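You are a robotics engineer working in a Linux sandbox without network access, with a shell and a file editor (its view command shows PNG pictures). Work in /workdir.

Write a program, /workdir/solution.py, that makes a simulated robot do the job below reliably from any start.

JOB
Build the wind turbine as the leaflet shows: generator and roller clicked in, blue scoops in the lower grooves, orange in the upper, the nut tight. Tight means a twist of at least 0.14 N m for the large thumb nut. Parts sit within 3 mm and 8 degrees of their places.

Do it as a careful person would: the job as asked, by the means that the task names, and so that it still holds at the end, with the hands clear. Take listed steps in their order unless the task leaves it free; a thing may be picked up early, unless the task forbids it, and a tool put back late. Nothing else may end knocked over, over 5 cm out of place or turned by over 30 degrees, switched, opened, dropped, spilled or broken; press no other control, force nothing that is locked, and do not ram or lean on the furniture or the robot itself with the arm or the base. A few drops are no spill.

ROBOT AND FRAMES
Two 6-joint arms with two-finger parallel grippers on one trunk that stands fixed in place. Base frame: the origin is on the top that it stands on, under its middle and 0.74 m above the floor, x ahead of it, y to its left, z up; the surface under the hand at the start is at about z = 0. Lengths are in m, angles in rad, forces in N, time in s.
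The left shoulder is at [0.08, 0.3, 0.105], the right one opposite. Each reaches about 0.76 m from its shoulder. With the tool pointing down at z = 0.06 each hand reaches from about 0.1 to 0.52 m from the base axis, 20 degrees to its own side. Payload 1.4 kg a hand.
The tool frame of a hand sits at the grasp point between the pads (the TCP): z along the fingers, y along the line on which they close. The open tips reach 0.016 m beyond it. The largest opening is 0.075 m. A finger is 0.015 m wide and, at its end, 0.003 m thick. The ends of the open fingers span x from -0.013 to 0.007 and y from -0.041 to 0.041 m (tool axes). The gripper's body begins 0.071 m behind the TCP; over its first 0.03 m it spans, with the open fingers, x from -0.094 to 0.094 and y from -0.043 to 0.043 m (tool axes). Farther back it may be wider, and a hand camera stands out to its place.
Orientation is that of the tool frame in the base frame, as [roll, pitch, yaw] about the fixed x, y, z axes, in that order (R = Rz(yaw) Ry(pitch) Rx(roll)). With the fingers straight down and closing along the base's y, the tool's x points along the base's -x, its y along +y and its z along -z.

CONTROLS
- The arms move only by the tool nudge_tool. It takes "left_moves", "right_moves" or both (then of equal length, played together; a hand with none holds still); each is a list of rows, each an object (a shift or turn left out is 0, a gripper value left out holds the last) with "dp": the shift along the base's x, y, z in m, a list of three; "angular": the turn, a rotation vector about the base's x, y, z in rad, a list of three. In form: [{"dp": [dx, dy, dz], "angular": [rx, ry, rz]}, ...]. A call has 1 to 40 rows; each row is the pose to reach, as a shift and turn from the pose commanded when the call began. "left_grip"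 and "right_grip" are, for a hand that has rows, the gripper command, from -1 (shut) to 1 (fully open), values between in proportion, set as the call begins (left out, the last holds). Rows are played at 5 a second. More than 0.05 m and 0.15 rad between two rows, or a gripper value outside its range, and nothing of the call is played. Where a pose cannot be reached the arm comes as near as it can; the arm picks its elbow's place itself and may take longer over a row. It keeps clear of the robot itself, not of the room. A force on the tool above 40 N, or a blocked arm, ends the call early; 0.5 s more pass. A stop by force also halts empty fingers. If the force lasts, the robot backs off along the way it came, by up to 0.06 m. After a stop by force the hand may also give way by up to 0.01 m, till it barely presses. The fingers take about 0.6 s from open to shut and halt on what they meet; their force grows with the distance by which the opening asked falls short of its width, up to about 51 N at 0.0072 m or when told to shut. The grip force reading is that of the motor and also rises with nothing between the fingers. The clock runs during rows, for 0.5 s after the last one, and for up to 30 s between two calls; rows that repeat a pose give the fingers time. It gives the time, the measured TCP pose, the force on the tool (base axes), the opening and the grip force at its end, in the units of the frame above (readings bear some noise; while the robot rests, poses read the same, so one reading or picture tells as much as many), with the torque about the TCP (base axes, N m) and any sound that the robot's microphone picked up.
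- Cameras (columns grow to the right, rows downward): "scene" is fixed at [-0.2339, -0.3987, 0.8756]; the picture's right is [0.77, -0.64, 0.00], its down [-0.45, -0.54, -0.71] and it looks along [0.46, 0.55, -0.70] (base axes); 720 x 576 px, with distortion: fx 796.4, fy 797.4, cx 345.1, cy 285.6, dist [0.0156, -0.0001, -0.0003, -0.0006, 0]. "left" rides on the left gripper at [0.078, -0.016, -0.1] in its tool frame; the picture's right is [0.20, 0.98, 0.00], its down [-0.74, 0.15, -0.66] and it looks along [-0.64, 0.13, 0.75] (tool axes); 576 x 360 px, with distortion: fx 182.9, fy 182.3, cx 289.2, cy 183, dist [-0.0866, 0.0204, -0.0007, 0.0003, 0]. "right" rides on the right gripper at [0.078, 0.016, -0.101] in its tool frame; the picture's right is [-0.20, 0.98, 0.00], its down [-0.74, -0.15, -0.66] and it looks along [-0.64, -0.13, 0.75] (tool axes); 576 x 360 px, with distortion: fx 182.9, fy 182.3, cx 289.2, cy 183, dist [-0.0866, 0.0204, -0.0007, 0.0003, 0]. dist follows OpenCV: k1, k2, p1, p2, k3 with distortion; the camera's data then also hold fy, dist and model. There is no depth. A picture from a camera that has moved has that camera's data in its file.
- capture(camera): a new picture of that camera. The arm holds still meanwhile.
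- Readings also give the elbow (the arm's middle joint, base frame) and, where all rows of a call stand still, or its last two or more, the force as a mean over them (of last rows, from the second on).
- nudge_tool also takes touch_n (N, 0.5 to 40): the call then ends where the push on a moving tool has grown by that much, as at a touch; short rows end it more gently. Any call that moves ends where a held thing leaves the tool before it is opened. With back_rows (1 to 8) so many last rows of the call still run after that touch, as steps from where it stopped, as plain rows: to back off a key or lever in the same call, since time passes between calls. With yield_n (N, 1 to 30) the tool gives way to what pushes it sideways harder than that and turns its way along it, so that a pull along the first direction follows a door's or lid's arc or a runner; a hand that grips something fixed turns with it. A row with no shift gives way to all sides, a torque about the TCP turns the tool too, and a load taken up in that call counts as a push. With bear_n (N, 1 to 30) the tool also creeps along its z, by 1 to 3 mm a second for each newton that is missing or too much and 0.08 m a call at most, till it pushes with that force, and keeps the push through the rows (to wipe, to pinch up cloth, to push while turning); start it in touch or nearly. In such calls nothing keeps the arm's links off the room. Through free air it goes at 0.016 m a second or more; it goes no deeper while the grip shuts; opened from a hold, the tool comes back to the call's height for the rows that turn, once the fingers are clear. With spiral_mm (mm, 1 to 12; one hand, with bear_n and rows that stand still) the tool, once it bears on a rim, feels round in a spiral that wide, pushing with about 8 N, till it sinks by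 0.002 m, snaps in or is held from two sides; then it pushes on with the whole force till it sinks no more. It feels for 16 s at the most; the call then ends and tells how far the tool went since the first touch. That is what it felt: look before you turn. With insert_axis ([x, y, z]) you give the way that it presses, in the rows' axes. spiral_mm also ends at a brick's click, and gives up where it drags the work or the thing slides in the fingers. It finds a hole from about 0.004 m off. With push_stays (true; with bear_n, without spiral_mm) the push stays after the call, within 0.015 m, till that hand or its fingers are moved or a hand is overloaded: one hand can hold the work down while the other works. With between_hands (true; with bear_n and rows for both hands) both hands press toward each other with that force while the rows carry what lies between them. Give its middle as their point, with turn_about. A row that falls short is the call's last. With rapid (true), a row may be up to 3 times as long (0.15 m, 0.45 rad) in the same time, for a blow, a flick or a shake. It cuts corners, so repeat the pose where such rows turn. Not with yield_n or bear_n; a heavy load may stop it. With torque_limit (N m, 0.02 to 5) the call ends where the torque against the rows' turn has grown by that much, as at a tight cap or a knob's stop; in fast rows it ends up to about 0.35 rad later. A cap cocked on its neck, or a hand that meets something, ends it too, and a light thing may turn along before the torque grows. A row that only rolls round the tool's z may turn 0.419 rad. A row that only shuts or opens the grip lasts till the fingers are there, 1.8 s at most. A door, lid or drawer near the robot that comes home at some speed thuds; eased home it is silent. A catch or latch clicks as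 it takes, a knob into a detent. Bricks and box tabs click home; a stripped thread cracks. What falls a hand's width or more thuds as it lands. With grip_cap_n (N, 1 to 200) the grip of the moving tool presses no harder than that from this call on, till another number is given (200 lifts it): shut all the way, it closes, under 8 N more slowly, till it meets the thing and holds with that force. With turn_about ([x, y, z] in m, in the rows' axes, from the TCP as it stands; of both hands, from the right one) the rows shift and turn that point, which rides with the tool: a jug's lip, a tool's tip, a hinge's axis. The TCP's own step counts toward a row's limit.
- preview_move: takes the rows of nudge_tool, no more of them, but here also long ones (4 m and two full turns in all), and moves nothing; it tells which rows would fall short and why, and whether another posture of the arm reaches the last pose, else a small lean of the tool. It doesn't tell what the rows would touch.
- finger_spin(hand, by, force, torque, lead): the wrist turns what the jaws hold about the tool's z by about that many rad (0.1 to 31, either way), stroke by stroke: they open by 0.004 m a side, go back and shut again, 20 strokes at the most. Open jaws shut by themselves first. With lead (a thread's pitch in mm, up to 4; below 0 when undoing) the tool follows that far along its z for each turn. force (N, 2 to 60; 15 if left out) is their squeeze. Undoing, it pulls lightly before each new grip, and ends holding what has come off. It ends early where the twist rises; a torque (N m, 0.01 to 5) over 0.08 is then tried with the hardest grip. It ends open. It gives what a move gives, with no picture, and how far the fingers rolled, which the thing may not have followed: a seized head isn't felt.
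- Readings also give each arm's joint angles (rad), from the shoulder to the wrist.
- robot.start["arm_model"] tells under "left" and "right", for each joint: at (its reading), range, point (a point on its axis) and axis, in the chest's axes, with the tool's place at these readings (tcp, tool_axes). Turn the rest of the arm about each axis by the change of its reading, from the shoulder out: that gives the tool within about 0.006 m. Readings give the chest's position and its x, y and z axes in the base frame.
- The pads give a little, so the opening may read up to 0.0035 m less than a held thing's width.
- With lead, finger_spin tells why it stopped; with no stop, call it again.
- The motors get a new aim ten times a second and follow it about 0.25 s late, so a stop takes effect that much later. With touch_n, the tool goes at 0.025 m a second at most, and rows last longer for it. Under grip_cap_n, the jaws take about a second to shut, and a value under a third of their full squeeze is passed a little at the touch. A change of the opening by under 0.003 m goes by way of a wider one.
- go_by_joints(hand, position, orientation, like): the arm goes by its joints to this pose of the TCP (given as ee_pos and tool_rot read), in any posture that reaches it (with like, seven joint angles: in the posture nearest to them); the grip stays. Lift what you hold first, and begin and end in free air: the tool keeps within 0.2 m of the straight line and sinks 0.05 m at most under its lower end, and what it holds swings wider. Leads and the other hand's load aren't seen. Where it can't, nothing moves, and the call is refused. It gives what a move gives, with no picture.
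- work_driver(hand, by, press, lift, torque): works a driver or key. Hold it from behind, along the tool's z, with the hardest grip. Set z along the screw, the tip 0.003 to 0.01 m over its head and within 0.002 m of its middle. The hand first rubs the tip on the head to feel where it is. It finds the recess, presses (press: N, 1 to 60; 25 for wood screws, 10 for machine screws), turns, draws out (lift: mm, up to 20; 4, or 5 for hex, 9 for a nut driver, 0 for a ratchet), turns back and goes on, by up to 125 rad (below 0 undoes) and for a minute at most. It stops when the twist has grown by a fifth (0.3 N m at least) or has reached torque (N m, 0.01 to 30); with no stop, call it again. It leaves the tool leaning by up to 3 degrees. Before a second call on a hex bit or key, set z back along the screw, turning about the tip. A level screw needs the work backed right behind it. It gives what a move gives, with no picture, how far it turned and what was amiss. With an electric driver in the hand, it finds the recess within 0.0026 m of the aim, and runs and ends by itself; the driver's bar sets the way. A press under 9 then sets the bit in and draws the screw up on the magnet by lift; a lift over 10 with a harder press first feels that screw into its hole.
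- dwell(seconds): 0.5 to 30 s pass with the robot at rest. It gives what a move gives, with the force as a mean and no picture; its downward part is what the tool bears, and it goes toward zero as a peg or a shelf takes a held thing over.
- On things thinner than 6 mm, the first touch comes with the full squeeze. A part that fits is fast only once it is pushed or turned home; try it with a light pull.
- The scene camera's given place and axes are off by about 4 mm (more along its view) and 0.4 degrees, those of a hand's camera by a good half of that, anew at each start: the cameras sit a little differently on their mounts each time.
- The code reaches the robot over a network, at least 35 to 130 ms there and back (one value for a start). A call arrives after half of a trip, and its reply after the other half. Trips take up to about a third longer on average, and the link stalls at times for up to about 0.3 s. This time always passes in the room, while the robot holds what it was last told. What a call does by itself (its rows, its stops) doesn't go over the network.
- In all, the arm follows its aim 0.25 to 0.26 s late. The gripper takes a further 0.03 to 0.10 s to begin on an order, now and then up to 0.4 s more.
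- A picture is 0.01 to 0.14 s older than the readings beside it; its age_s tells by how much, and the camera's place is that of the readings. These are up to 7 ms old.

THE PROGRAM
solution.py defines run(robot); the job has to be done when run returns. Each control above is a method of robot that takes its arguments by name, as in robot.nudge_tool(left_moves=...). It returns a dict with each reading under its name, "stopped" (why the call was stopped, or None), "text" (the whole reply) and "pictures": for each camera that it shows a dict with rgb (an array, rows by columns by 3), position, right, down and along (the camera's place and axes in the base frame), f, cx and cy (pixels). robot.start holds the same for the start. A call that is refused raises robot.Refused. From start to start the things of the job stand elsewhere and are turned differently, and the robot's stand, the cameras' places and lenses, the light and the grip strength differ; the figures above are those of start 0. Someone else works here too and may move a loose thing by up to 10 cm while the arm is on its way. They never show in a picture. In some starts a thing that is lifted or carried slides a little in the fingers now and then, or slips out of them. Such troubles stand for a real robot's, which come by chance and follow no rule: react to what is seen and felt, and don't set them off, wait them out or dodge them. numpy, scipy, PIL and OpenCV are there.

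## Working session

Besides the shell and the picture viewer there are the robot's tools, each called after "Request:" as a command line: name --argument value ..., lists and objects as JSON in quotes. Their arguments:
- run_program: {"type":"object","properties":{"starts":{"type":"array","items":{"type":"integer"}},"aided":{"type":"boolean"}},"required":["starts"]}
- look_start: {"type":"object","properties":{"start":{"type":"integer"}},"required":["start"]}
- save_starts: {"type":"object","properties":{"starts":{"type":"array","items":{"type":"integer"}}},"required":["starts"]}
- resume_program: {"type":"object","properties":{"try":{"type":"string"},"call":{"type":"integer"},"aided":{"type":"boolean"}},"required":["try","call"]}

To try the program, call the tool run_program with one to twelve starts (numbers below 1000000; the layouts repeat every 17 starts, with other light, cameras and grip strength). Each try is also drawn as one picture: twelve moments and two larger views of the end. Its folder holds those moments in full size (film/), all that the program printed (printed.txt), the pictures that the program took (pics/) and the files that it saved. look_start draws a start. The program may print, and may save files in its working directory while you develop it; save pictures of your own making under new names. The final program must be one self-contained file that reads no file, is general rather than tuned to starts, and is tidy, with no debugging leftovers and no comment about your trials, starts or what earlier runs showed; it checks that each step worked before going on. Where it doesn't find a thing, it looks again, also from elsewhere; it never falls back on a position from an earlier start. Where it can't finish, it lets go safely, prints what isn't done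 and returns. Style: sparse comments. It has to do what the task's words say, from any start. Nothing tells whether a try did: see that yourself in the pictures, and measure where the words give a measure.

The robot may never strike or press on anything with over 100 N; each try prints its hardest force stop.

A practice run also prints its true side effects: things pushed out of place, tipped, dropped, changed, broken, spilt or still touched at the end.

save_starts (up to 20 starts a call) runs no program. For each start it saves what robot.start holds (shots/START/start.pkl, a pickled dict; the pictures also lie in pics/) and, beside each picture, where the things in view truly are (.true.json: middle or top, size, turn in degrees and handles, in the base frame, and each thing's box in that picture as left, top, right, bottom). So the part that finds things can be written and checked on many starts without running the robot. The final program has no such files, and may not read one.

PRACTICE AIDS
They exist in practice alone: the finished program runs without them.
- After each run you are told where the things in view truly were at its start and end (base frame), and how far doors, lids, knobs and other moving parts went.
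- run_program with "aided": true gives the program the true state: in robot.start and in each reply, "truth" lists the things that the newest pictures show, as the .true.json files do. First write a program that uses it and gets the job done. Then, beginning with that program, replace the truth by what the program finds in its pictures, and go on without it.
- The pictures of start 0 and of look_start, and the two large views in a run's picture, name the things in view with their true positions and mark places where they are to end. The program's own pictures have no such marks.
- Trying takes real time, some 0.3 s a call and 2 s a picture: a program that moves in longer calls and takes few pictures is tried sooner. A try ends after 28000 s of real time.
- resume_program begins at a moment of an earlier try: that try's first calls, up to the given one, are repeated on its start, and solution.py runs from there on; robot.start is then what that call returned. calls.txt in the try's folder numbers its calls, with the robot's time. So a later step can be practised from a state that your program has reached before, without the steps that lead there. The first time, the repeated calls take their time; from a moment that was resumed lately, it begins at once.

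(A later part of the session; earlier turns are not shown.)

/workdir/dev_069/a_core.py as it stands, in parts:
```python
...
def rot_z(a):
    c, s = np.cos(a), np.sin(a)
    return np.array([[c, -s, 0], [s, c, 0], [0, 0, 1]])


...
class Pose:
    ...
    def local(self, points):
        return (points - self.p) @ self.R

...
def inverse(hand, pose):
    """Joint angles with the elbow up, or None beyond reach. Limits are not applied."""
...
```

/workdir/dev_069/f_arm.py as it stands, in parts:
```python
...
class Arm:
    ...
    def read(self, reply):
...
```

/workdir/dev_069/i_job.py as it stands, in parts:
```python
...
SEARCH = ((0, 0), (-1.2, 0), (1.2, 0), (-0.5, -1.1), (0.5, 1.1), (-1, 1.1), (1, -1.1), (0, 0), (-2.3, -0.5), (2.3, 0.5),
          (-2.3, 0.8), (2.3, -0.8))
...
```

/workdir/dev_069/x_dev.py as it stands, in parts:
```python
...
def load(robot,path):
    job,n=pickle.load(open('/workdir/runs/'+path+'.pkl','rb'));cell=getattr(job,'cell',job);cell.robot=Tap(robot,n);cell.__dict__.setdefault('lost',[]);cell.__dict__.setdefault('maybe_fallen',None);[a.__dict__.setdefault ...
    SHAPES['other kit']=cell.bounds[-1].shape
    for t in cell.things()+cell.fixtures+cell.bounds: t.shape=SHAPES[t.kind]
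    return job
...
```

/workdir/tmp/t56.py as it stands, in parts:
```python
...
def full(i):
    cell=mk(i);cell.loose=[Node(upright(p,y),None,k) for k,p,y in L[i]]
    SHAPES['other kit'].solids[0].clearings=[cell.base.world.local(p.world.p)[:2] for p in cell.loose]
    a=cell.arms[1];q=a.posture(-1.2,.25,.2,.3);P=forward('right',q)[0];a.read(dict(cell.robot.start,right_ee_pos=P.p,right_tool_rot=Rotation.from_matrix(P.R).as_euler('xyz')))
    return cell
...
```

```bash
cd /workdir && cat dev/f_arm.py dev/d_body.py; sed -n 90,170p dev/a_core.py; cat tmp/pk.py
```

```text
from e_find import *


# ------------------------------------------------------------- moving arms

class Setback(Exception):
    """A step did not work out."""


class Unseen(Setback):
    """A thing has been looked for from everywhere."""


class Slipped(Setback):
    """A part has left the fingers."""


WIDEST = 0.075


class Arm:
    def __init__(self, cell, hand):
        self.cell, self.hand, self.calibrated, self.surveys = cell, hand, False, 0
        self.parked, self.goal, self.shunned = False, None, []
        self.held, self.held_gap, self.opening, self.stopover = None, 0.0, WIDEST, None
        self.slack = np.array([2, 3.7, 4.5, 10, 11.5, 11.5]) * 1e-3
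        self.aim = self.reading = self.pose_in(cell.robot.start)
        self.tool = Tool(hand, inverse(hand, self.reading))
        self.camera = Node(camera_mount(hand), self.tool)
        self.fingers = [Node(Pose(), self.tool, kind) for kind in ('finger+', 'finger-')]
        self.palm, self.links, self.fittings = Node(Pose(), self.tool, 'palm'), Node(Pose()), Node(Pose(), self.tool)
        cell.belief.assume(self.tool, np.diag(Tool.VARIANCE)).assume(self.camera, doubt(1.8, 2, 0.25, 0.25))
        self.read(cell.robot.start)

    def pose_in(self, reply):
        turn = Rotation.from_euler('xyz', reply[self.hand + '_tool_rot'])
        return Pose(reply[self.hand + '_ee_pos'], turn.as_matrix())

    def read(self, reply):
        self.reading, self.gap = self.pose_in(reply), reply[self.hand + '_finger_gap']
        self.joints = list(reply[self.hand + '_joint angles'])
        self.force, self.torque = (np.array(reply[self.hand + key]) for key in ('_contact_force', '_wrist_torque'))
        self.cell.belief.fade(self.tool, self.tool.follow(inverse(self.hand, self.reading)), Tool.VARIANCE)
        for finger, side in zip(self.fingers, (1, -1)):
            finger.state = Pose((0, side * self.gap / 2, 0))
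        self.links.state, self.links.shape = self.tool.seat, Shape(Balls(*link_balls(self.hand, self.tool.angles)))
        centres, radii = hand_balls(self.hand, round(self.gap / MM))
        behind = centres[:, 2] < -0.06
        self.fittings.shape = Shape(Balls(centres[behind], radii[behind] + 5 * MM))

    def rows(self, aims):
        steps = [aim.minus(self.aim) for aim in aims]
        return {self.hand + '_moves': [{'dp': step[:3].tolist(), 'angular': step[3:].tolist()} for step in steps]}

    def play(self, aims, gap=None, **options):
        """Sends the aims as rows; gives the last reply."""
        aims = [row for start, aim in zip([self.aim, *aims], aims) for row in self.ramp(aim, 0.24, start)]
        self.parked = False
        if gap is not None:
            options[self.hand + '_grip'] = float(np.clip(2 * gap / WIDEST - 1, -1, 1))
        for first in range(0, len(aims), 40):
            batch = aims[first:first + 40]
            reply = self.cell.take(self.cell.robot.nudge_tool(**self.rows(batch), **options))
            if reply['stopped'] or 'out of reach' in reply['text']:
                self.aim = self.reading
                break
            self.aim = batch[-1]
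        self.check_hold()
        return reply

    def inch(self, shift=(0, 0, 0)):
        """A tiny step to an absolute aim, which the arm keeps more closely than a row."""
        robot, aim = self.cell.robot, self.aim.shifted(shift)
        try:
            reply = robot.go_by_joints(hand=self.hand, position=aim.p.tolist(), like=self.joints,
                                       orientation=Rotation.from_matrix(aim.R).as_euler('xyz').tolist())
        except robot.Refused:
            reply = robot.nudge_tool(**self.rows([aim]))
        self.cell.take(reply)
        self.aim = self.reading if reply['stopped'] else aim
        self.check_hold()

    def check_hold(self):
        """After a slip the fingers open on the spot, as they may have shut on a thinner end of the part."""
        if self.held and self.gap < max(self.held_gap - 5 * MM, 1.2 * MM):
            part, self.held = self.held, None
            self.cell.lost.append(Node(on_table(part.world), None, part.kind))
            self.grip(self.held_gap + 8 * MM)
            raise Slipped(f'the {part.kind} slipped out of the fingers')

    def ramp(self, aim, speed, start=None):
        """Aims along a straight line."""
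        start = start or self.aim
        step = aim.minus(start)
        rows = int(max(norm(step[:3]) / (0.2 * speed), norm(step[3:]) / 0.14)) + 1
        return [start.plus(step * (i + 1) / rows) for i in range(rows)]

    def grip(self, gap, force=200):
        self.play([self.aim] * (3 if gap else 5), gap, grip_cap_n=force)

    def aim_for(self, pose):
        angles = self.tool.angles_for(pose)
        if self.tool.room(angles) < -0.02:
            raise Setback('a pose is out of reach')
        return self.tool.reading_at(angles)

    def lag(self):
        return inverse(self.hand, self.aim) - self.tool.q

    def slide(self, pose, speed=0.06):
        """A straight move. Each joint's aim leads by the slack that friction takes up."""
        goal, lag = inverse(self.hand, self.aim_for(pose)), np.clip(self.lag(), -1.6 * self.slack, 1.6 * self.slack)
        way = np.tanh((goal - self.tool.q) / 0.002)
        lead = lag + (self.slack * way - lag * np.abs(way)) * np.where(lag * np.sign(way) > self.slack / 2, 0.4, 1)
        start, aim = (forward(self.hand, angles + lead)[0] for angles in (self.tool.q, goal))
        return self.play(self.ramp(aim, speed, start) + [aim])

    def sink(self, point, goal, steer_above=0.0, press=5.0):
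        """Steers a point of the tool down to a goal by millimetres. At a touch it eases off and ends."""
        forces, leads = [], []
        for count in range(25):
            miss = goal - self.tool.world(point)
            if miss[2] > -0.5 * MM:
                break
            self.inch(np.r_[np.clip(0.65 * miss[:2], -2 * MM, 2 * MM) * (-miss[2] > steer_above), -MM])
            forces.append(self.force[2])
            leads.append(self.aim.p - self.reading.p)
            strain = leads[-1] - np.median(leads[:4], axis=0)
            if forces[-1] > min(max(forces[:4]), 10) + press or count > 3 and norm(strain) > (1.5 + 0.4 * press) * MM:
                self.inch(-0.8 * strain)
                break
        debug('   sink', *forces)

    def rise(self):
        """Straight up over everything, leaning outward as the wrist demands."""
        pose, across = self.tool.world, self.tool.axes[1]
        lean = 0.5 + self.tool.angles[1:4].sum()
        self.slide(pose.plus(np.r_[max(0.265 - pose.p[2], 0) * UP, -max(lean, 0) * across]), 0.12)

    def lift(self, height, speed=0.03):
        """Straight up by this much; where the wrist is at its end, the hand leans outward a little."""
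        poses = [self.tool.world.plus(np.r_[height * UP, -lean * self.tool.axes[1]]) for lean in np.arange(8) * 0.02]
        self.slide(max(poses, key=lambda pose: min(self.tool.room(self.tool.angles_for(pose)), -0.01)), speed)

    def clearance(self, postures, obstacles, gap=None, load=None):
        """Least distance of the arm and its load from the obstacles in each posture."""
        hand, radii = hand_balls(self.hand, round((self.gap if gap is None else gap) / MM))
        if load is not None:
            hand, radii = np.vstack([hand, load]), np.r_[radii, np.zeros(len(load))]
        centres, own = [], []
        for angles in postures:
            links, link_radii = link_balls(self.hand, angles)
            balls = forward(self.hand, angles)[0](hand)
            own.append(np.min(Balls(links[:7], link_radii[:7] - 5 * MM).distance(balls) - radii))
            centres.append(np.vstack([links[3:], balls]))
        radii = np.tile(np.r_[link_radii[3:], radii], len(postures))
        centres = self.tool.seat(np.vstack(centres))
        distance = centres[:, 2] + np.where(radii < 5 * MM, 0.012, 0)
        for thing in obstacles:
            near = np.flatnonzero(norm(centres - thing.world(thing.shape.middle)) < thing.shape.size + radii + 0.05)
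            for solid in thing.shape.solids if len(near) else ():
                distance[near] = np.minimum(distance[near], solid.distance(thing.world.local(centres[near])))
        return np.minimum((distance - radii).reshape(len(postures), -1).min(1), own)

    def can_take(self, pose, margin, gap=None):
        angles = self.tool.angles_for(pose)
        return self.tool.room(angles) > 0.02 and self.clearance([angles], self.cell.obstacles(self), gap)[0] > margin

    def would_go(self, pose):
        """Whether the robot, which keeps well clear of itself, would go straight to this pose."""
        return 'fall short' not in self.cell.robot.preview_move(**self.rows([self.aim_for(pose)]))['text']

    def dislike(self, pose):
        """An added cost for poses like those at which something has gone wrong."""
        widths = (0.05, 0.05, 0.2, 0.45, 0.45, 0.45)
        return sum(5 * np.exp(-norm(pose.minus(other) / widths) ** 2) for other in self.shunned)

    def load(self):
        return self.held.state(skin(self.held.kind)) if self.held else None

    def posture(self, bearing, reach, height, tilt, swivel=0.0):
        spot = arm_root(self.hand) * (1, 1, 0) + polar(bearing, reach, height)
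        return inverse(self.hand, Pose(spot, hand_rotation(bearing, tilt) @ rot_z(-swivel)))

    def stops_near(self, angles, scattered):
        """Postures by way of which this one may be left or reached, with so many scattered round it."""
        pose = self.tool.pose_at(angles)
        shifts = [*np.outer((0.03, 0.07, 0.12), UP), *polar(pose.yaw + np.arange(8) * np.pi / 4, 0.07, 0.03)]
        stops = [self.tool.angles_for(pose.shifted(shift)) for shift in shifts]
        stops += [self.posture(angles[0], *stop, angles[5] * share) for stop in STOPS for share in (0, 1)]
        for batch in angles + np.random.default_rng(0).normal(0, 0.22, (scattered, 8, 6)):
            free = self.clearance(batch, self.cell.obstacles(self), load=self.load())
            stops.append(batch[np.argmax(np.minimum(free, [self.tool.room(q) for q in batch]))])
        return [q for q in stops if self.tool.room(q) > 0.02]

    def route(self, goal):
        """Postures that lead to the goal clear of everything known."""
        start, obstacles, load = self.tool.angles, self.cell.obstacles(self), self.load()
        ends = [self.tool.pose_at(angles) for angles in (start, goal)]
        at_ends = self.clearance([start, goal], obstacles, load=load)
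        for margin, flare, scattered in ROUTINGS if self.calibrated else WARY_ROUTINGS:
            stops = [start, goal] + self.stops_near(start, scattered) + self.stops_near(goal, scattered)
            lengths = cdist(stops * JOINT_WEIGHTS, stops * JOINT_WEIGHTS) + 0.03
            costs, clear = lengths.copy(), set()
            while True:
                before = dijkstra(costs, indices=1, return_predecessors=True)[1]
                if before[0] < 0:
                    break
                path = [0]
                while path[-1] != 1:
                    path.append(before[path[-1]])
                for i, j in set(zip(path, path[1:])) - clear:
                    between = np.linspace(stops[i], stops[j], int(lengths[i, j] / 0.008))
                    spots = np.array([self.tool.pose_at(angles).p for angles in between])
                    eased = [min(room, 0.7 * room) - MM + flare * np.maximum(norm(spots - end.p) - 0.025, 0)
                             for room, end in zip(at_ends, ends)]
                    if np.any(self.clearance(between, obstacles, load=load) < np.minimum(margin, np.minimum(*eased))):
                        costs[i, j] = costs[j, i] = np.inf
                        break
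                    clear.add((i, j))
                else:
                    return [stops[i] for i in path]
        raise Setback('there is no free way for the arm')

    def leg(self, start, end):
        """Aims from one posture to another, the closer together the nearer the arm is to something."""
        shares = np.linspace(0, 1, int(norm((end - start) * JOINT_WEIGHTS) / 0.006) + 2)
        postures = start + shares[:, None] * (end - start)
        poses = [forward(self.hand, angles)[0] for angles in postures]
        steps = np.array([later.minus(earlier) for earlier, later in zip(poses, poses[1:])])
        way = np.r_[0, np.cumsum(np.maximum(norm(steps[:, :3]), 0.3 * norm(steps[:, 3:])))]
        stride = np.clip(0.7 * self.clearance(postures, self.cell.obstacles(self), load=self.load()), 6 * MM, 0.04)
        stride[[0, -1]] = np.minimum(stride[[0, -1]], 0.02)
        stride = (stride + 0.35 * np.abs(way[:, None] - way)).min(1)
        rows = np.r_[0, np.cumsum(np.diff(way) / stride[1:])]
        shares = np.interp(np.linspace(0, rows[-1], int(rows[-1]) + 2)[1:], rows, shares)
        return [self.tool.reading_at(start + share * (end - start)) for share in shares]

    def go_to(self, posture):
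        """Goes to a posture by a free way."""
        if self.tool.room(posture) < 0:
            raise Setback('a pose is out of reach')
        path = self.route(posture)
        aims = self.ramp(self.tool.reading_at(path[0]), 0.1)
        for start, end in zip(path, path[1:]):
            aims += self.leg(start, end)
        reply = self.play(aims + aims[-1:] * 2)
        if reply['stopped'] or norm(self.tool.world.p - self.tool.pose_at(posture).p) > 0.025:
            raise Setback(f'the {self.hand} arm stopped short')
        self.slack += 0.1 * (np.abs(self.lag()) - self.slack) * (np.abs(path[-1] - path[-2]) > 0.05)

    def travel(self, pose):
        self.goal = pose
        try:
            self.go_to(self.tool.angles_for(pose))
        except Setback as trouble:
            if not isinstance(trouble, Slipped):
                self.shun()
            raise

    def shun(self):
        self.shunned.append(self.goal)


JOINT_WEIGHTS = np.array([0.35, 0.35, 0.3, 0.22, 0.2, 0.2])
STOPS = ((0.2, 0.14, 0.1), (0.24, 0.27, 0.5), (0.36, 0.28, 0.55), (0.33, 0.15, 0.25))
# Tries at a route: its margin, how fast that grows from a cramped end, and how many postures are scattered.
ROUTINGS = (0.025, 0.3, 0), (0.012, 0.15, 0), (0.012, 0.1, 25), (0.007, 0.04, 25)
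WARY_ROUTINGS = (0.05, 0.2, 0), (0.03, 0.1, 0), (0.025, 0.1, 25)
from c_vision import *


# ---------------------------------------------------------- the arm's body

def weight_torques(hand, q):
    tool, points, axes = forward(hand, q)
    masses = np.array([0, 1.24, 0.85, 0.46, 0.35, 0.65])
    centres = np.array([points[0], (points[1] + points[2]) / 2, (points[2] + points[3]) / 2,
                        (points[3] + 3 * points[4]) / 4 + 0.04 * axes[4], points[4] + 0.036 * tool.R[:, 2],
                        tool((-0.044, 0, -0.09))])
    return np.array([np.cross(masses[j:] @ (centres[j:] - points[j]), -9.81 * UP) @ axes[j] for j in range(6)])


class Tool(Node):
    """The true tool frame. Its errors: joint zeros, sag under weight, wander with posture, and the arm's seat."""
    SAG = np.array([0, 0.55, 0.45, 5.5, 8, 0]) * 1e-3
    PLAY = np.array([1.2, 0, 0, 2.5, 1.9, 1.0]) * 1e-3
    VARIANCE = np.square(1e-3 * np.array([15, 15, 15, 35, 35, 35, 0, 0.4, 0.4, 3.5, 6, 0,
                                          0.8, 0.6, 0.6, 1.5, 1.5, 1.5, 4, 4, 3, 8, 12, 0]))

    def __init__(self, hand, q):
        super().__init__(np.zeros(24))
        self.hand, self.q, self.trend = hand, q, np.zeros(6)
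        self.follow(q)

    def follow(self, q):
        """Takes a new reading; gives the share of each error that outlasts the move."""
        moved, self.q, self.torques = q - self.q, q, weight_torques(self.hand, q)
        self.trend = np.clip(self.trend + moved / 0.002, -1, 1)
        self.correct(self.state, 0)
        return np.repeat([1, 1, np.exp(-0.01 - norm(moved) / 0.5), 1], 6)

    def bend(self, torques):
        zeros, sag, wander, _ = self.state.reshape(4, 6)
        return zeros + (self.SAG + sag) * torques + wander + self.PLAY * np.clip(torques / 0.15 - self.trend, -1, 1)

    def correct(self, state, step):
        self.state = state + step
        root = Pose(arm_root(self.hand))
        self.seat = root.plus(self.state[18:]) @ root.inv()
        self.angles = self.q + self.bend(self.torques)
        pose, self.points, self.axes = forward(self.hand, self.angles)
        self.pose = self.seat @ pose

    @property
    def world(self):
        return self.pose

    def twists(self):
        joints = twists_about(self.seat(self.points), self.axes @ self.seat.R.T)
        return np.hstack([joints, joints * self.torques, joints, Node(Pose(arm_root(self.hand))).twists()])

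    def angles_for(self, pose):
        return inverse(self.hand, self.seat.inv() @ pose)

    def pose_at(self, angles):
        return self.seat @ forward(self.hand, angles)[0]

    def reading_at(self, angles):
        """The pose that is read when the joints truly stand at these angles."""
        return forward(self.hand, angles - self.bend(weight_torques(self.hand, angles - self.state[:6])))[0]

    def room(self, angles):
        return -1.0 if angles is None else min(joint_room(angles), joint_room(angles - self.state[:6]))


def link_balls(hand, q):
    """Balls that fill the arm from the shoulder to the gripper's motor."""
    tool, points, axes = forward(hand, q)
    crook = points[2] + 0.06 * rot_z(q[0]) @ rot_y(q[1] + q[2]) @ UP
    centres = np.vstack([np.linspace(points[1], points[2], 7), np.linspace(crook, points[3], 7), points[4],
                         points[4] + 0.055 * axes[4], (points[3] + points[4]) / 2 + 0.04 * axes[4],
                         tool((-0.044, 0, -0.12))])
    return centres, MM * np.array([55, 42, 38, 38, 38, 42, 55, 55, 40, 36, 36, 36, 40, 48, 40, 42, 42, 36])


@functools.lru_cache(maxsize=None)
def hand_balls(hand, gap_mm):
    """Balls that fill the camera, the palm and the fingers, in the tool's frame."""
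    balls = [(87, -18 * SIDE[hand], -111, 19)]
    balls += [(x, -(6 + 0.14 * x) * SIDE[hand], -111, 6) for x in range(-8, 70, 8)]
    balls += [(x, y, -84, 18) for x in (-80, -62, -44, -26, -9) for y in (-28, 0, 28)]
    balls += [(x, side * (gap_mm / 2 + 12), -63, 12) for x in (-84, -64, -44, -24, -5) for side in (1, -1)]
    for z, back, thick in ((14, -8, 3), (8, -12, 4), (2, -16, 5), (-5, -21, 6), (-14, -28, 8), (-25, -36, 12),
                           (-38, -45, 18), (-50, -56, 24)):
        balls += [(x, side * (gap_mm + thick) / 2, z, thick / 2)
                  for x in np.linspace(back + thick / 2, 7 - thick / 2, 4) for side in (1, -1)]
    balls = np.array(balls) * MM
    return balls[:, :3], balls[:, 3]


def camera_mount(hand):
    side = SIDE[hand]
    return camera_pose({'position': (0.0782, -0.0162 * side, -0.1007), 'right': (0.2031 * side, 0.9792, 0),
                        'down': (-0.7385, 0.1532 * side, -0.6566), 'along': (-0.643, 0.1333 * side, 0.7542)})
        return Pose(self.p + step[:3], rot_exp(step[3:]) @ self.R)

    def minus(self, other):
        return np.r_[self.p - other.p, rot_log(self.R @ other.R.T)]

    @property
    def yaw(self):
        return heading(self.R[:, 0])

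    @property
    def lean(self):
        return np.arccos(np.clip(self.R[2, 2], -1, 1))


def upright(p, yaw=0.0):
    return Pose(p, rot_z(yaw))


def on_table(pose):
    return upright(pose.p * (1, 1, 0), pose.yaw)


# -------------------------------------------------------------- kinematics

FINGERS_DOWN = np.diag([-1.0, 1.0, -1.0])
LINKS = np.array([[0.02, 0, 0], [0, 0, 0.264], [0.245, 0, 0.06], [0, 0, -0.074], [0, 0, 0], [-0.044, 0, -0.1663]])
JOINT_AXES = (2, 1, 1, 1, 0, 2)
JOINT_LOW = np.array([-2.58, -1.536, -1.536, -3.107, -1.536, -2.059])
JOINT_HIGH = np.array([2.58, 2.059, 1.483, -0.035, 1.536, 2.059])
SIDE = {'left': 1, 'right': -1}


def hand_rotation(yaw, tilt):
    """Pads upright, the camera looking along yaw, the fingers leaning that way by tilt."""
    return rot_z(yaw) @ rot_y(-tilt) @ FINGERS_DOWN


def arm_root(hand):
    return np.array([0.06, 0.3 * SIDE[hand], 0.105])


def forward(hand, q):
    """Tool pose, joint points and joint axes."""
    p, R = arm_root(hand), np.eye(3)
    points, axes = np.empty((6, 3)), np.empty((6, 3))
    for j, axis in enumerate(JOINT_AXES):
        points[j], axes[j] = p, R[:, axis]
        R = R @ (rot_x, rot_y, rot_z)[axis](q[j])
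        p = p + R @ LINKS[j]
    return Pose(p, R @ FINGERS_DOWN), points, axes


def inverse(hand, pose):
    """Joint angles with the elbow up, or None beyond reach. Limits are not applied."""
    R = pose.R @ FINGERS_DOWN
    wrist = pose.p - R @ LINKS[5] - arm_root(hand)
    q1 = heading(wrist)
    M = rot_z(-q1) @ R
    pitch, q5, q6 = np.arctan2(M[0, 2], M[2, 2]), -np.arcsin(np.clip(M[1, 2], -1, 1)), np.arctan2(M[1, 0], M[1, 1])
    r = np.hypot(wrist[0], wrist[1]) - LINKS[0, 0] - LINKS[3, 2] * np.sin(pitch)
    z = wrist[2] - LINKS[3, 2] * np.cos(pitch)
    upper, fore = norm(LINKS[1]), norm(LINKS[2])
    cosine = (r * r + z * z - upper ** 2 - fore ** 2) / (2 * upper * fore)
    if abs(cosine) >= 1:
        return None
    bend = np.arccos(cosine)
    q2 = np.arctan2(r, z) - np.arctan2(fore * np.sin(bend), upper + fore * cosine)
    q3 = bend - np.arctan2(LINKS[2, 0], LINKS[2, 2])
    return np.array([q1, q2, q3, pitch - q2 - q3, q5, q6])


def joint_room(q):
    """Least distance to a joint's end or to the outstretched elbow."""
    if q is None:
        return -1.0
    return min(np.min(q - JOINT_LOW), np.min(JOINT_HIGH - q), q[2] + 1.05)


def jacobian(hand, q, point=None):
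    pose, points, axes = forward(hand, q)
    return np.vstack([np.cross(axes, (pose.p if point is None else point) - points).T, axes.T])
import glob,re,sys,collections
st=collections.defaultdict(list);odd=collections.Counter()
runs=[f for f in sorted(glob.glob('/workdir/runs/*/v.txt')) if int(sys.argv[1])<=int(f.split('/')[-2][:3])<=int(sys.argv[2])]
for f in runs:
    n=0;o=0;L=open(f).read().split('\n')
    if any('test drop' in l for l in L): continue
    prev=''
    for l in L:
        m=re.match(r'\[\d+\] (\w+) lined',l)
        if m and 'ODD' in prev and m[1]+'(' in prev: o+=1
        if ' entered ' in l: n+=1
        m=re.match(r'\[\d+\] done (\w+)',l)
        if m: st[m[1]].append((n,o,f.split('/')[-2]));n=o=0
        prev=l
for k,v in st.items(): print(k,len(v),sorted(collections.Counter(x[0] for x in v).items()),'\n   ',[x for x in v if x[0]>4 or x[1]])
```

```bash
cd /workdir && cat > tmp/jt.py <<'E'
"""jt.py RUN A B: joint aims and readings"""
import sys,pickle;sys.path.insert(0,'/workdir/dev')
from x_dev import *
f=open('/workdir/runs/'+sys.argv[1]+'/log.pkl','rb');A,B=map(int,sys.argv[2:4]);q0=None
np.set_printoptions(suppress=True,linewidth=200,precision=1,sign=' ',floatmode='fixed')
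while f.peek(1):
    n,name,k,r=pickle.load(f)
    if not A<=n<=B or name in('capture','preview_move'): continue
    P=Pose(r['left_ee_pos'],Rotation.from_euler('xyz',r['left_tool_rot']).as_matrix());q=inverse('left',P)
    if q0 is None: q0=q;p0=P.p;print('q',q.round(2).tolist())
    s=''
    if name=='go_by_joints':
        a=Pose(k['position'],Rotation.from_euler('xyz',k['orientation']).as_matrix());s=f"aim {(a.p-p0)*1e3} lag {(inverse('left',a)-q)*1e3}"
    print(n,name[:2],'p',(P.p-p0)*1e3,'dq',(q-q0)*1e3,s,'F',r['left_contact_force'])
E
python3 tmp/jt.py 069_start220 250 302; python3 tmp/pk.py 63 69
```

```text
q [0.26, -0.17, 0.48, -0.85, 0.52, 0.78]
252 nu p [ 0.0  0.0  0.0] dq [ 0.0  0.0  0.0  0.0  0.0  0.0]  F [-1.8, -1.2, 0.8]
254 go p [ 0.4  0.8 -0.1] dq [ 2.4 -0.4  2.1 -6.1 -1.2 -4.1] aim [ 1.6  1.6 -1.2] lag [  3.9   2.3   3.2 -11.7  -7.3 -13.3] F [0.1, -1.6, 2.2]
255 go p [-0.2  0.9 -1.7] dq [  2.5  -0.7   8.4 -10.6   0.1  -3.5] aim [ 1.4  1.4 -2.2] lag [  3.4   1.8   1.5 -10.9  -8.5 -13.6] F [0.6, -0.7, 3.6]
256 go p [-0.5  0.9 -2.5] dq [  3.4   0.1  10.0 -11.0  -1.4  -4.5] aim [ 1.5  1.3 -3.2] lag [  1.8   2.0   3.1 -14.2  -6.6 -11.8] F [1.5, -0.5, 2.8]
257 go p [-0.2  0.6 -3.4] dq [  2.5   0.6  13.2 -15.3  -1.9  -5.5] aim [ 2.0  1.1 -4.2] lag [  1.7   3.4   2.1 -13.7  -5.6  -9.8] F [-0.3, -1.5, 2.3]
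258 go p [ 0.4 -0.1 -4.4] dq [ -0.8   3.3  14.6 -17.5  -0.0  -2.9] aim [ 2.3  1.0 -5.2] lag [  4.4   2.3   3.4 -15.4  -7.1 -11.9] F [-0.3, 0.0, 2.9]
259 go p [ 0.9  0.9 -5.4] dq [  2.5   5.7  17.0 -24.0  -1.6  -4.0] aim [ 2.5  1.1 -6.2] lag [  1.1   0.8   4.2 -13.1  -5.6 -10.8] F [-0.6, -1.3, 2.7]
260 go p [ 1.5  1.2 -5.8] dq [  1.3   3.5  23.4 -35.0   1.1  -7.0] aim [ 2.1  0.9 -7.2] lag [ 1.9  1.7  2.8 -5.6 -8.1 -7.4] F [3.8, -1.3, 6.3]
261 go p [ 1.5  1.1 -5.9] dq [ -0.2   1.3  27.0 -38.7   3.9  -4.4] aim [ 1.1  0.2 -8.2] lag [  1.9   0.2   6.1  -4.4 -10.1  -8.6] F [3.1, -1.1, 6.2]
262 go p [ 1.7  0.4 -6.0] dq [ -1.7  -3.2  32.8 -45.4   2.0  -6.9] aim [ 0.2 -0.7 -9.2] lag [ 1.0  1.1  7.0  0.3 -7.0 -3.8] F [3.4, 0.7, 7.5]
263 go p [ 2.9  0.7 -6.0] dq [ -2.7   3.5  26.8 -43.7   4.2  -5.7] aim [ 2.8  0.6 -7.2] lag [  4.2   4.6  -3.0   3.3 -10.3  -7.1] F [-6.1, -1.0, -0.5]
264 nu p [ 2.2  0.7 -1.2] dq [ -1.0   0.1   9.8 -22.5   1.5  -7.8]  F [-0.2, 0.2, -3.5]
265 nu p [ 0.0  0.6  0.6] dq [ 1.7  1.4 -3.7  2.1 -1.0 -6.6]  F [0.0, -1.2, -3.4]
268 go p [-0.7  2.0  0.3] dq [  7.7   2.0  -3.8   1.9  -4.1 -10.7] aim [-0.4  1.1 -0.5] lag [-1.0  4.6 -3.3  3.8 -5.0 -7.1] F [-2.0, -1.4, -1.2]
269 go p [-0.3  1.5 -1.4] dq [  6.4   6.3  -2.2  -0.2  -5.5 -12.8] aim [ 0.9  0.9 -1.5] lag [-1.7  5.6 -5.4  2.2 -2.5 -2.9] F [-4.7, -1.2, -1.0]
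270 go p [-0.2  1.6 -2.5] dq [  5.6  10.5  -2.5   0.1  -3.3 -11.6] aim [ 2.2  0.9 -2.5] lag [-2.1  6.7 -5.7 -2.3 -4.2 -3.0] F [-3.2, -2.2, -0.4]
271 go p [ 0.4  0.8 -4.5] dq [  3.5  16.0  -1.3  -1.7  -5.0 -12.5] aim [ 3.6  0.8 -3.5] lag [-1.7  6.9 -7.9 -4.4 -1.6 -0.4] F [-4.8, 0.0, -1.3]
272 go p [ 1.7  0.8 -5.5] dq [  2.3  21.4  -1.9  -5.9  -4.3 -11.3] aim [ 4.9  1.1 -4.5] lag [-0.6  7.0 -8.0 -5.0 -2.1 -1.5] F [-4.3, 0.4, -1.2]
273 go p [ 2.5  1.1 -5.2] dq [  1.6  23.6  -4.1  -7.0  -2.3 -10.0] aim [ 5.4  1.4 -5.5] lag [ 0.5  7.1 -3.7 -8.5 -4.4 -3.2] F [-3.8, -1.3, 0.8]
274 go p [ 3.1  2.0 -5.4] dq [  4.8  24.2  -2.7 -13.0  -4.5 -12.2] aim [ 5.3  1.4 -6.5] lag [-2.6  6.7 -1.2 -6.5 -2.2 -1.1] F [0.3, -0.6, 2.7]
275 go p [ 4.0  1.9 -5.5] dq [  3.2  22.8   1.1 -20.9  -3.2 -11.0] aim [ 4.6  1.2 -7.5] lag [-1.0  5.4  1.2 -2.2 -3.6 -2.3] F [2.4, -0.1, 5.3]
276 go p [ 4.3  2.2 -5.4] dq [  3.9  24.1  -0.3 -21.0  -3.3 -10.2] aim [ 5.6  1.3 -6.0] lag [-2.4  7.4 -6.4  4.0 -3.2 -2.4] F [-1.8, -1.5, 0.4]
277 nu p [ 5.1  0.4  1.6] dq [ -1.2  20.4 -24.7   5.1  -5.1 -11.8]  F [-2.2, 0.7, -4.0]
278 nu p [-0.4 -3.0  0.1] dq [-12.5   0.6  -2.6  12.4  10.0  14.5]  F [4.2, 1.9, 1.2]
281 go p [-0.6 -1.9 -0.2] dq [-9.3  2.3 -3.0 11.6 10.2 13.1] aim [-0.4 -1.3 -0.5] lag [-0.2  1.8  0.2 -0.8  5.0  9.2] F [-3.2, -0.4, -2.5]
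282 go p [-0.1 -1.7 -2.4] dq [-10.1  11.6  -4.5  12.1  12.8  15.2] aim [ 1.6 -1.2 -1.5] lag [-0.5  0.6 -1.1 -6.0  3.0  8.2] F [-6.2, -1.5, -1.8]
283 go p [ 1.4 -2.2 -4.3] dq [-11.7  20.4  -6.3   9.2  10.2  12.7] aim [ 3.6 -1.2 -2.5] lag [-0.7 -0.1 -2.2 -7.3  6.5 12.4] F [-5.7, -0.3, -2.7]
284 go p [ 2.4 -2.4 -4.9] dq [-13.4  25.9  -9.4   9.5  11.2  14.7] aim [ 5.6 -0.9 -3.5] lag [  0.1   2.6  -2.2 -12.4   5.9  11.3] F [-4.8, 0.3, -2.2]
285 go p [ 4.1 -2.2 -5.4] dq [-14.4  33.1 -13.7   7.6  12.2  16.7] aim [ 7.2 -0.6 -4.5] lag [  0.8   1.9   0.5 -15.3   5.1   9.6] F [-5.3, 1.1, -1.8]
286 go p [ 4.9 -1.5 -5.6] dq [-12.0  33.9 -12.5   1.3   9.9  14.2] aim [ 7.7 -0.4 -5.5] lag [ -1.5   3.4   1.3 -13.3   7.3  12.0] F [-2.0, -0.8, 2.5]
287 go p [ 6.0 -1.4 -5.5] dq [-12.9  34.6 -11.7  -4.2  11.0  15.6] aim [ 7.3 -0.4 -6.5] lag [ -0.1   1.8   5.4 -12.0   5.9  10.2] F [-0.1, -0.8, 4.5]
288 go p [ 6.8 -1.0 -5.4] dq [-12.1  36.3 -12.8  -7.1  10.5  14.5] aim [ 7.8 -0.6 -4.8] lag [-1.9  1.4 -1.5 -1.8  7.0 12.3] F [-6.4, 0.4, -2.0]
289 nu p [ 6.7 -2.8 -0.2] dq [-18.1  35.4 -34.3  21.0  12.9  21.2]  F [0.8, 2.5, -3.6]
290 nu p [ 3.4  0.9  1.0] dq [-15.9  44.3 -49.2  60.5  51.9 124.6]  F [-5.6, -0.8, -3.0]
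293 go p [ 4.7  2.4  0.3] dq [-12.7  57.7 -60.6  66.1  52.7 125.2] aim [ 4.1  4.1  0.2] lag [ 1.0  2.5 -0.6  1.3 10.1  7.4] F [-4.7, -0.1, -4.2]
294 go p [ 4.5  2.9 -0.8] dq [-10.5  60.2 -59.5  65.0  51.5 124.4] aim [ 5.3  4.0 -0.8] lag [-2.3  4.8 -2.0 -1.4 11.8  9.5] F [-3.5, -0.3, -0.8]
295 go p [ 5.3  2.0 -3.1] dq [-14.9  68.8 -60.1  65.4  54.2 127.2] aim [ 6.7  3.8 -1.8] lag [-0.0  1.7 -2.5 -5.0 10.0  8.9] F [-5.0, -0.1, -0.3]
296 go p [ 5.7  1.8 -4.3] dq [-16.0  72.6 -59.6  63.9  54.6 126.6] aim [ 8.1  3.6 -2.8] lag [-0.5  3.4 -4.1 -7.0 10.4 11.2] F [-5.2, -0.2, -2.1]
297 go p [ 6.7  1.7 -5.2] dq [-16.8  79.1 -63.1  64.5  54.3 127.8] aim [ 9.3  3.6 -3.8] lag [ -0.7   1.9  -1.2 -11.3  11.1  11.0] F [-5.4, 0.6, -2.6]
298 go p [ 7.2  1.8 -5.0] dq [-17.5  79.0 -62.8  62.1  55.7 129.2] aim [10.0  3.8 -4.8] lag [ -0.2   4.9  -0.2 -13.1   9.8   9.8] F [0.1, 0.4, 1.7]
299 go p [ 8.2  2.1 -5.6] dq [-16.8  81.9 -62.7  57.4  54.6 128.6] aim [10.2  3.8 -5.8] lag [ -1.0   3.3   2.5 -12.5  10.9  10.6] F [-1.7, 0.5, 1.9]
300 go p [ 8.6  2.5 -5.7] dq [-17.7  80.3 -58.5  50.3  58.3 129.3] aim [ 9.7  3.7 -6.8] lag [-0.0  3.4  3.7 -9.2  7.2  9.8] F [0.9, 0.2, 5.3]
301 go p [ 9.4  3.0 -5.4] dq [-17.2  81.5 -59.7  47.4  59.2 129.4] aim [ 9.7  4.1 -5.4] lag [ 0.9  1.8 -0.3 -1.7  5.6  8.1] F [-1.9, -0.5, 0.7]
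302 nu p [ 8.2  2.8  0.3] dq [-16.5  77.5 -79.8  74.3  58.2 129.0]  F [0.2, 1.2, -4.0]
generator 25 [(1, 18), (2, 6), (5, 1)] 
    [(5, 0, '063_start199')]
roller 25 [(1, 24), (10, 1)] 
    [(10, 10, '063_start197')]
bearing 25 [(1, 22), (3, 3)] 
    []
wheel 25 [(1, 25)] 
    []
plate 49 [(1, 49)] 
    [(1, 1, '063_start187'), (1, 1, '063_start199'), (1, 1, '069_start214')]
blue 73 [(1, 60), (2, 7), (3, 3), (4, 1), (12, 1), (14, 1)] 
    [(14, 0, '063_start185'), (12, 0, '069_start220')]
orange 72 [(1, 70), (2, 1), (3, 1)] 
    [(1, 1, '063_start186')]
disc 24 [(1, 24)] 
    []
nut 24 [(1, 23), (3, 1)] 
    []
```

```bash
cd /workdir && cat > tmp/t90.py <<'E'
"""control error at the rim, first and later pecks"""
import sys,pickle,glob,re;sys.path.insert(0,'/workdir/dev')
from x_dev import *
np.set_printoptions(suppress=True,linewidth=200,precision=2)
rows=[]
for d in sorted(glob.glob('/workdir/runs/*/v.txt')):
    run=d.split('/')[-2]
    if not int(sys.argv[1])<=int(run[:3])<=int(sys.argv[2]): continue
    L=open(d).read().split('\n')
    if any('test drop' in l for l in L): continue
    f=open(d[:-5]+'log.pkl','rb');P={}
    while f.peek(1):
        n,name,k,r=pickle.load(f)
        if 'left_ee_pos' in r: P[n]=(name,Pose(r['left_ee_pos'],Rotation.from_euler('xyz',r['left_tool_rot']).as_matrix()))
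    k=0
    for l in L:
        if l.startswith('plan'): k=0
        m=re.match(r'\[(\d+)\] (blue|orange) (lined|entered) off (\S+) (\S+) (\S+) \| err (\S+) (\S+)',l)
        if not m: continue
        n,off=int(m[1]),np.array([m[4],m[5],m[6]],float)
        if m[3]=='lined': n0,off0,e=n,off,np.array([m[7],m[8]],float);continue
        a=max(i for i in P if i<=n0 and P[i][0]!='capture');T=P[a][1];pt=T.local(T.p-(0,0,.04))
        shift=rot_z(T.yaw)@(*SEARCH[k%12],0)
        for i in range(n0+1,n+1):
            o=off0+(P[i][1](pt)-T(pt))*1e3
            if o[2]<7.3: break
        R=rot_z(-T.yaw)[:2,:2]
        rows.append((run,m[2],k,off[2]<2.5,*(R@(off0-shift)[:2]),*(R@(o-shift)[:2]),*(R@(o[:2]-e))));k+=1
for kind in SCOOPS:
  for name,t in (('first',lambda k:k==0),('later',lambda k:k>0)):
    v=np.array([r[3:] for r in rows if r[1]==kind and t(r[2])],float)
    if len(v): print(kind,name,len(v),'ok',v[:,0].mean().round(2),'lined rms',np.sqrt((v[:,1:3]**2).mean(0)),'rim mean',v[:,3:5].mean(0),'sd',v[:,3:5].std(0))
v=np.array([r[3:] for r in rows],float);pickle.dump(rows,open('/workdir/tmp/pecks.pkl','wb'))
import matplotlib;matplotlib.use('Agg');import matplotlib.pyplot as plt
plt.figure(figsize=(7,7));plt.scatter(v[:,5],v[:,6],c=np.where(v[:,0],'g','r'),s=10);plt.xlim(-5,5);plt.ylim(-5,5);plt.grid();plt.savefig('/workdir/tmp/a.png')
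E
python3 tmp/t90.py 50 69
```

```text
blue first 109 ok 0.84 lined rms [0.85 0.77] rim mean [-0.02 -0.02] sd [0.54 0.49]
blue later 51 ok 0.31 lined rms [1.2  1.39] rim mean [-0.18  0.21] sd [0.65 0.77]
orange first 105 ok 0.98 lined rms [0.91 0.87] rim mean [0.08 0.12] sd [0.43 0.52]
orange later 3 ok 0.67 lined rms [0.66 0.45] rim mean [0.05 0.1 ] sd [0.48 0.35]Traceback (most recent call last):
  File "/workdir/tmp/t90.py", line 34, in <module>
    import matplotlib;matplotlib.use('Agg');import matplotlib.pyplot as plt
    ^^^^^^^^^^^^^^^^^
ModuleNotFoundError: No module named 'matplotlib'
```

```bash
cd /workdir && cat > tmp/t91.py <<'E'
import pickle,numpy as np,cv2
rows=pickle.load(open('/workdir/tmp/pecks.pkl','rb'))
im=np.full((600,1200,3),255,np.uint8)
for j in (0,1):
    for k in range(-4,5):
        cv2.line(im,(j*600+300+k*70,0),(j*600+300+k*70,600),(200,200,200) if k else (0,0,0));cv2.line(im,(j*600,300+k*70),(j*600+600,300+k*70),(200,200,200) if k else (0,0,0))
for r in rows:
    j=r[1]=='orange';cv2.circle(im,(int(j*600+300+r[8]*70),int(300-r[9]*70)),4,(0,160,0) if r[3] else (0,0,255),-1 if r[2]==0 else 1)
cv2.imwrite('/workdir/tmp/a.png',im)
for r in rows:
    if not r[3] and r[2]==0: print(r[0],r[1],np.round(r[4:],1))
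E
python3 tmp/t91.py
```

```text
050_start150 blue [ 1.3  0.8 -0.1  0.2 -0.4  0.4]
050_start151 blue [ 0.8  0.3  0.3  0.5 -0.5  0.6]
050_start154 blue [ 0.7  0.6 -0.1 -0.8 -0.7 -1.3]
063_start183 blue [ 0.2 -0.1 -0.4  0.3 -0.6  0.4]
063_start185 blue [ 1.9  0.   0.   0.9 -3.   0.2]
063_start185 blue [ 0.1 -1.4 -0.5 -0.3 -0.5 -0.8]
063_start185 blue [ 0.3 -0.3  0.1 -0.2  0.3 -0.6]
063_start186 blue [-0.1 -0.6  0.4  0.8 -0.6  1.1]
063_start187 blue [ 1.2 -0.6 -1.2  0.1 -3.6  0.4]
063_start187 blue [ 0.  -0.1  0.1 -0.3  0.6 -0.3]
063_start190 blue [ 2.2  0.2  0.9 -0.1  0.5 -0.8]
063_start197 blue [-0.3  0.2 -0.4 -0.2 -0.6 -0.5]
069_start214 blue [ 0.5  0.2 -0.5  0.1 -0.2 -0.5]
069_start215 blue [ 0.2  0.4 -0.3 -0.1 -0.4  0.1]
069_start215 orange [ 0.8  1.8  0.5 -0.6 -1.4 -0.6]
069_start216 blue [-1.5  0.1  3.4  0.1  2.4  0.4]
069_start216 blue [ 0.7 -0.2  0.3 -0.4  1.3  0.2]
069_start220 blue [ 0.6  0.1 -0.6  0.6 -1.1  0.4]
069_start222 orange [ 0.4  0.  -0.3  0.1  0.1 -0.1]
```

View /workdir/tmp/a.png

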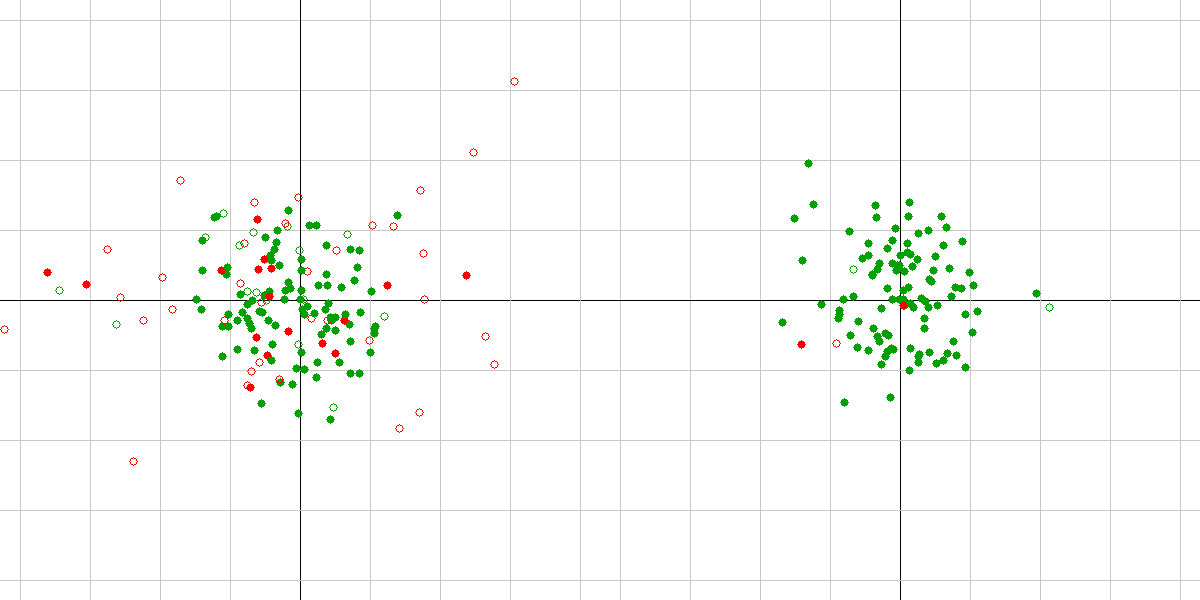

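```bash
cd /workdir && cat tmp/tr.py; python3 tmp/mont.py 069_start220 253 267 280 319 363 408; sed -n 150,227p dev/b_shapes.py
```

```text
"""python3 tmp/tr.py run name n0 n1: truth of the named things above the table"""
import pickle,sys,numpy as np
run,names,a,b=sys.argv[1],sys.argv[2].split(','),int(sys.argv[3]),int(sys.argv[4])
import os;H=os.environ.get('H','left')
f=open('/workdir/runs/'+run+'/log.pkl','rb')
while f.peek(1):
    n,name,k,r=pickle.load(f)
    if a<=n<=b and name not in ('capture','preview_move'):
        g=[t for t in r.get('truth') or [] if any(x in t['name'] for x in names) and (t['centre'][2]>.04 or np.linalg.norm(np.subtract(t['centre'],r[H+'_ee_pos']))<.06)]
        print(n,name[:2],*(np.array(r[H+'_ee_pos'])*1e3).round(1),'F',*r[H+'_contact_force'],round(r[H+'_finger_gap']*1e3,1),*[f"| {t['name'][-5:]} {' '.join(str(round(v*1e3)) for v in t['centre'])} y{t['yaw']:.0f} t{t['tilt']}" for t in g])
    def __init__(self, *solids):
        self.solids = solids
        corners = np.vstack([s.corners for s in solids])
        self.middle = (corners.min(0) + corners.max(0)) / 2
        self.size = norm(corners.max(0) - self.middle)
        self.radius, self.height = corners[:, 0].max(), corners[:, 2].max()


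def finger_shape(side):
    tip = [(x, y, z) for x, z in ((-4.8, 14.4), (7, 14)) for y in (-0.25, 2.3)]
    waist = [(x, y, -15) for x in (-29.5, 7.2) for y in (0.25, 7.45)]
    root = [(x, y, z) for z in (-52, -72) for x in (-58, 7) for y in (2, 24)]
    return Shape(Block('finger', np.multiply(tip + waist, (1, side, 1)), ((0, 4), (3, 7), (0, 2), (2, 3))),
                 Block('unknown', np.multiply(waist + root, (1, side, 1))))


def grooves(paint, radius, top, edges, bore):
    return [Round(paint, radius, 3, top, edges, bore, polar(a, 30), a + np.pi / 2) for a in THIRDS]


BOX_EDGES = [(i, i + bit) for i in range(8) for bit in (1, 2, 4) if not i & bit]
THIRDS = np.arange(3) * 2 * np.pi / 3
EASEL = ((205, 0), (205, 8), (370, 260), (420, 260), (420, 0))
SHAPES = {
    'base': Shape(box('pine', (-54.3, 84.3), (-49.4, 49.4), (1.2, 15.2), BOX_EDGES), Round('pine', 8, 15.2, 37),
                  Round('steel', 3.95, 37, 195, 'S'), Round('steel', 3, 195, 198),
                  Round('pine', 17, 15.2, 21, '', 14.5, (35, 0)), Round('red', 2.4, 15.2, 27, 'S', at=(69.5, -34)),
                  box('unknown', (-73, 103), (-11, 11), (0, 3))),
    'generator': Shape(Round('slate', 13.6, 2, 23.1, 'TBS'), Round('black', 13.5, 0, 2),
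                       Round('slate', 13.1, -0.02, 1, 'B'), Round('brass', 3.4, 23.1, 24.5, 'TB'),
                       Round('steel', 1.2, 24.5, 35)),
    'roller': Shape(Round('red', 6.7, 1, 11.8, 'TBS'), Round('hole', 1.7, 2, 11.85, 'T')),
    'bearing': Shape(Round('steel', 11, 0, 8), Round('black', 9.1, 1, 8.05, 'Tt', 6.3), Round('black', 4.3, 1, 8.05)),
    'wheel': Shape(Round('black', 27.9, 0.7, 8.7, 'TBS'), Round('yellow', 25.1, 1, 8.9, 'T'),
                   Round('yellow', 9, 1, 12.9), Round('hole', 4, 1, 12.95, 'T')),
    'plate': Shape(Round('white', 52, 1.3, 2.9, 'TB'), Round('white', 9, 0, 56, 'TS'), Round('hole', 4, 1, 56.05, 'T'),
                   *grooves('white', 20.5, 8.8, '', 13.5), *grooves('groove', 18.8, 8.85, 'Tt', 15.2)),
    'blue': Shape(Round('blue', 17.9, 0.9, 52, 'TBtbSE', 16.1, facing=0)),
    'orange': Shape(Round('orange', 17.9, 0.9, 52, 'TBtbSE', 16.1, facing=0)),
    'disc': Shape(Round('green', 52, 1.4, 2.4, 'TB'), Round('green', 9, 0, 14, 'TS'),
                  Round('hole', 3.9, 1, 14.05, 'T')),
    'nut': Shape(Round('black', 14.5, 3, 15, 'TBS'), Round('black', 8, 0, 3), Round('void', 4.2, 1, 15.05, 'T')),
    # The surroundings, in the frame of the turbine's base.
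    'leaflets': Shape(*(Block('print', [(x, *yz) for x in xs for yz in EASEL]) for xs in ((-245, 245), (440, 900)))),
    'wall': Shape(box('unknown', (-600, -490), (-600, 600), (0, 900))),
    'other kit': Shape(Clutter((345, 900), (-125, 190), (0, 56))),
    # The robot.
    'finger+': finger_shape(1),
    'finger-': finger_shape(-1),
    'palm': Shape(box('unknown', (-94, 8), (-45, 45), (-95, -64)), Round('unknown', 30, -220, -95, at=(-44, 0))),
    'trunk': Shape(Round('unknown', 53, 0, 30), Round('unknown', 42, 30, 60),
                   Balls(np.linspace((0, 0, 0.08), (-0.16, 0, 0.54), 20), np.full(20, 0.03)),
                   Balls(np.array([(-0.16, 0, 0.6), (-0.115, 0, 0.68)]), np.array([0.04, 0.06])),
                   *(Round('unknown', 45, 0, 80, at=(60, y)) for y in (-300, 300)),
                   *(box('unknown', (20, 100), (y - 103, y + 103), (0, 22)) for y in (-300, 300))),
    'trunk margin': Shape(Round('unknown', 61, 0, 42),
                          *(Balls(np.linspace((0.06, y - 0.075, 0.02), (0.06, y + 0.075, 0.02), 7), np.full(7, 0.055))
                            for y in (-0.3, 0.3))),
}
SCOOPS = ('blue', 'orange')
ROUND = ('generator', 'roller', 'bearing', 'wheel', 'disc', 'nut')
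GROOVE = upright((0.030, 0, 0.003), np.pi / 2)
GROOVE_DEPTH = 0.006


@functools.lru_cache(maxsize=None)
def skin(kind):
    """Points on a part's sides and bottom."""
    body = SHAPES[kind].solids[0]
    rings = [(solid, solid.radius, z) for solid in SHAPES[kind].solids[:2]
             for z in np.linspace(solid.z0, solid.z1, int((solid.z1 - solid.z0) / 0.01) + 2)]
    rings += [(body, radius, body.z0) for radius in np.arange(0.02, body.radius - 5 * MM, 0.01)]
    return np.vstack([polar(solid.arc(0.01), radius, z) for solid, radius, z in rings])


def resting(kind, spot, R):
    """The pose of a part that, turned like this, rests with its middle over a spot."""
    return Pose(spot - R @ SHAPES[kind].middle * (1, 1, 0) - (skin(kind) @ R[2]).min() * UP, R)
```

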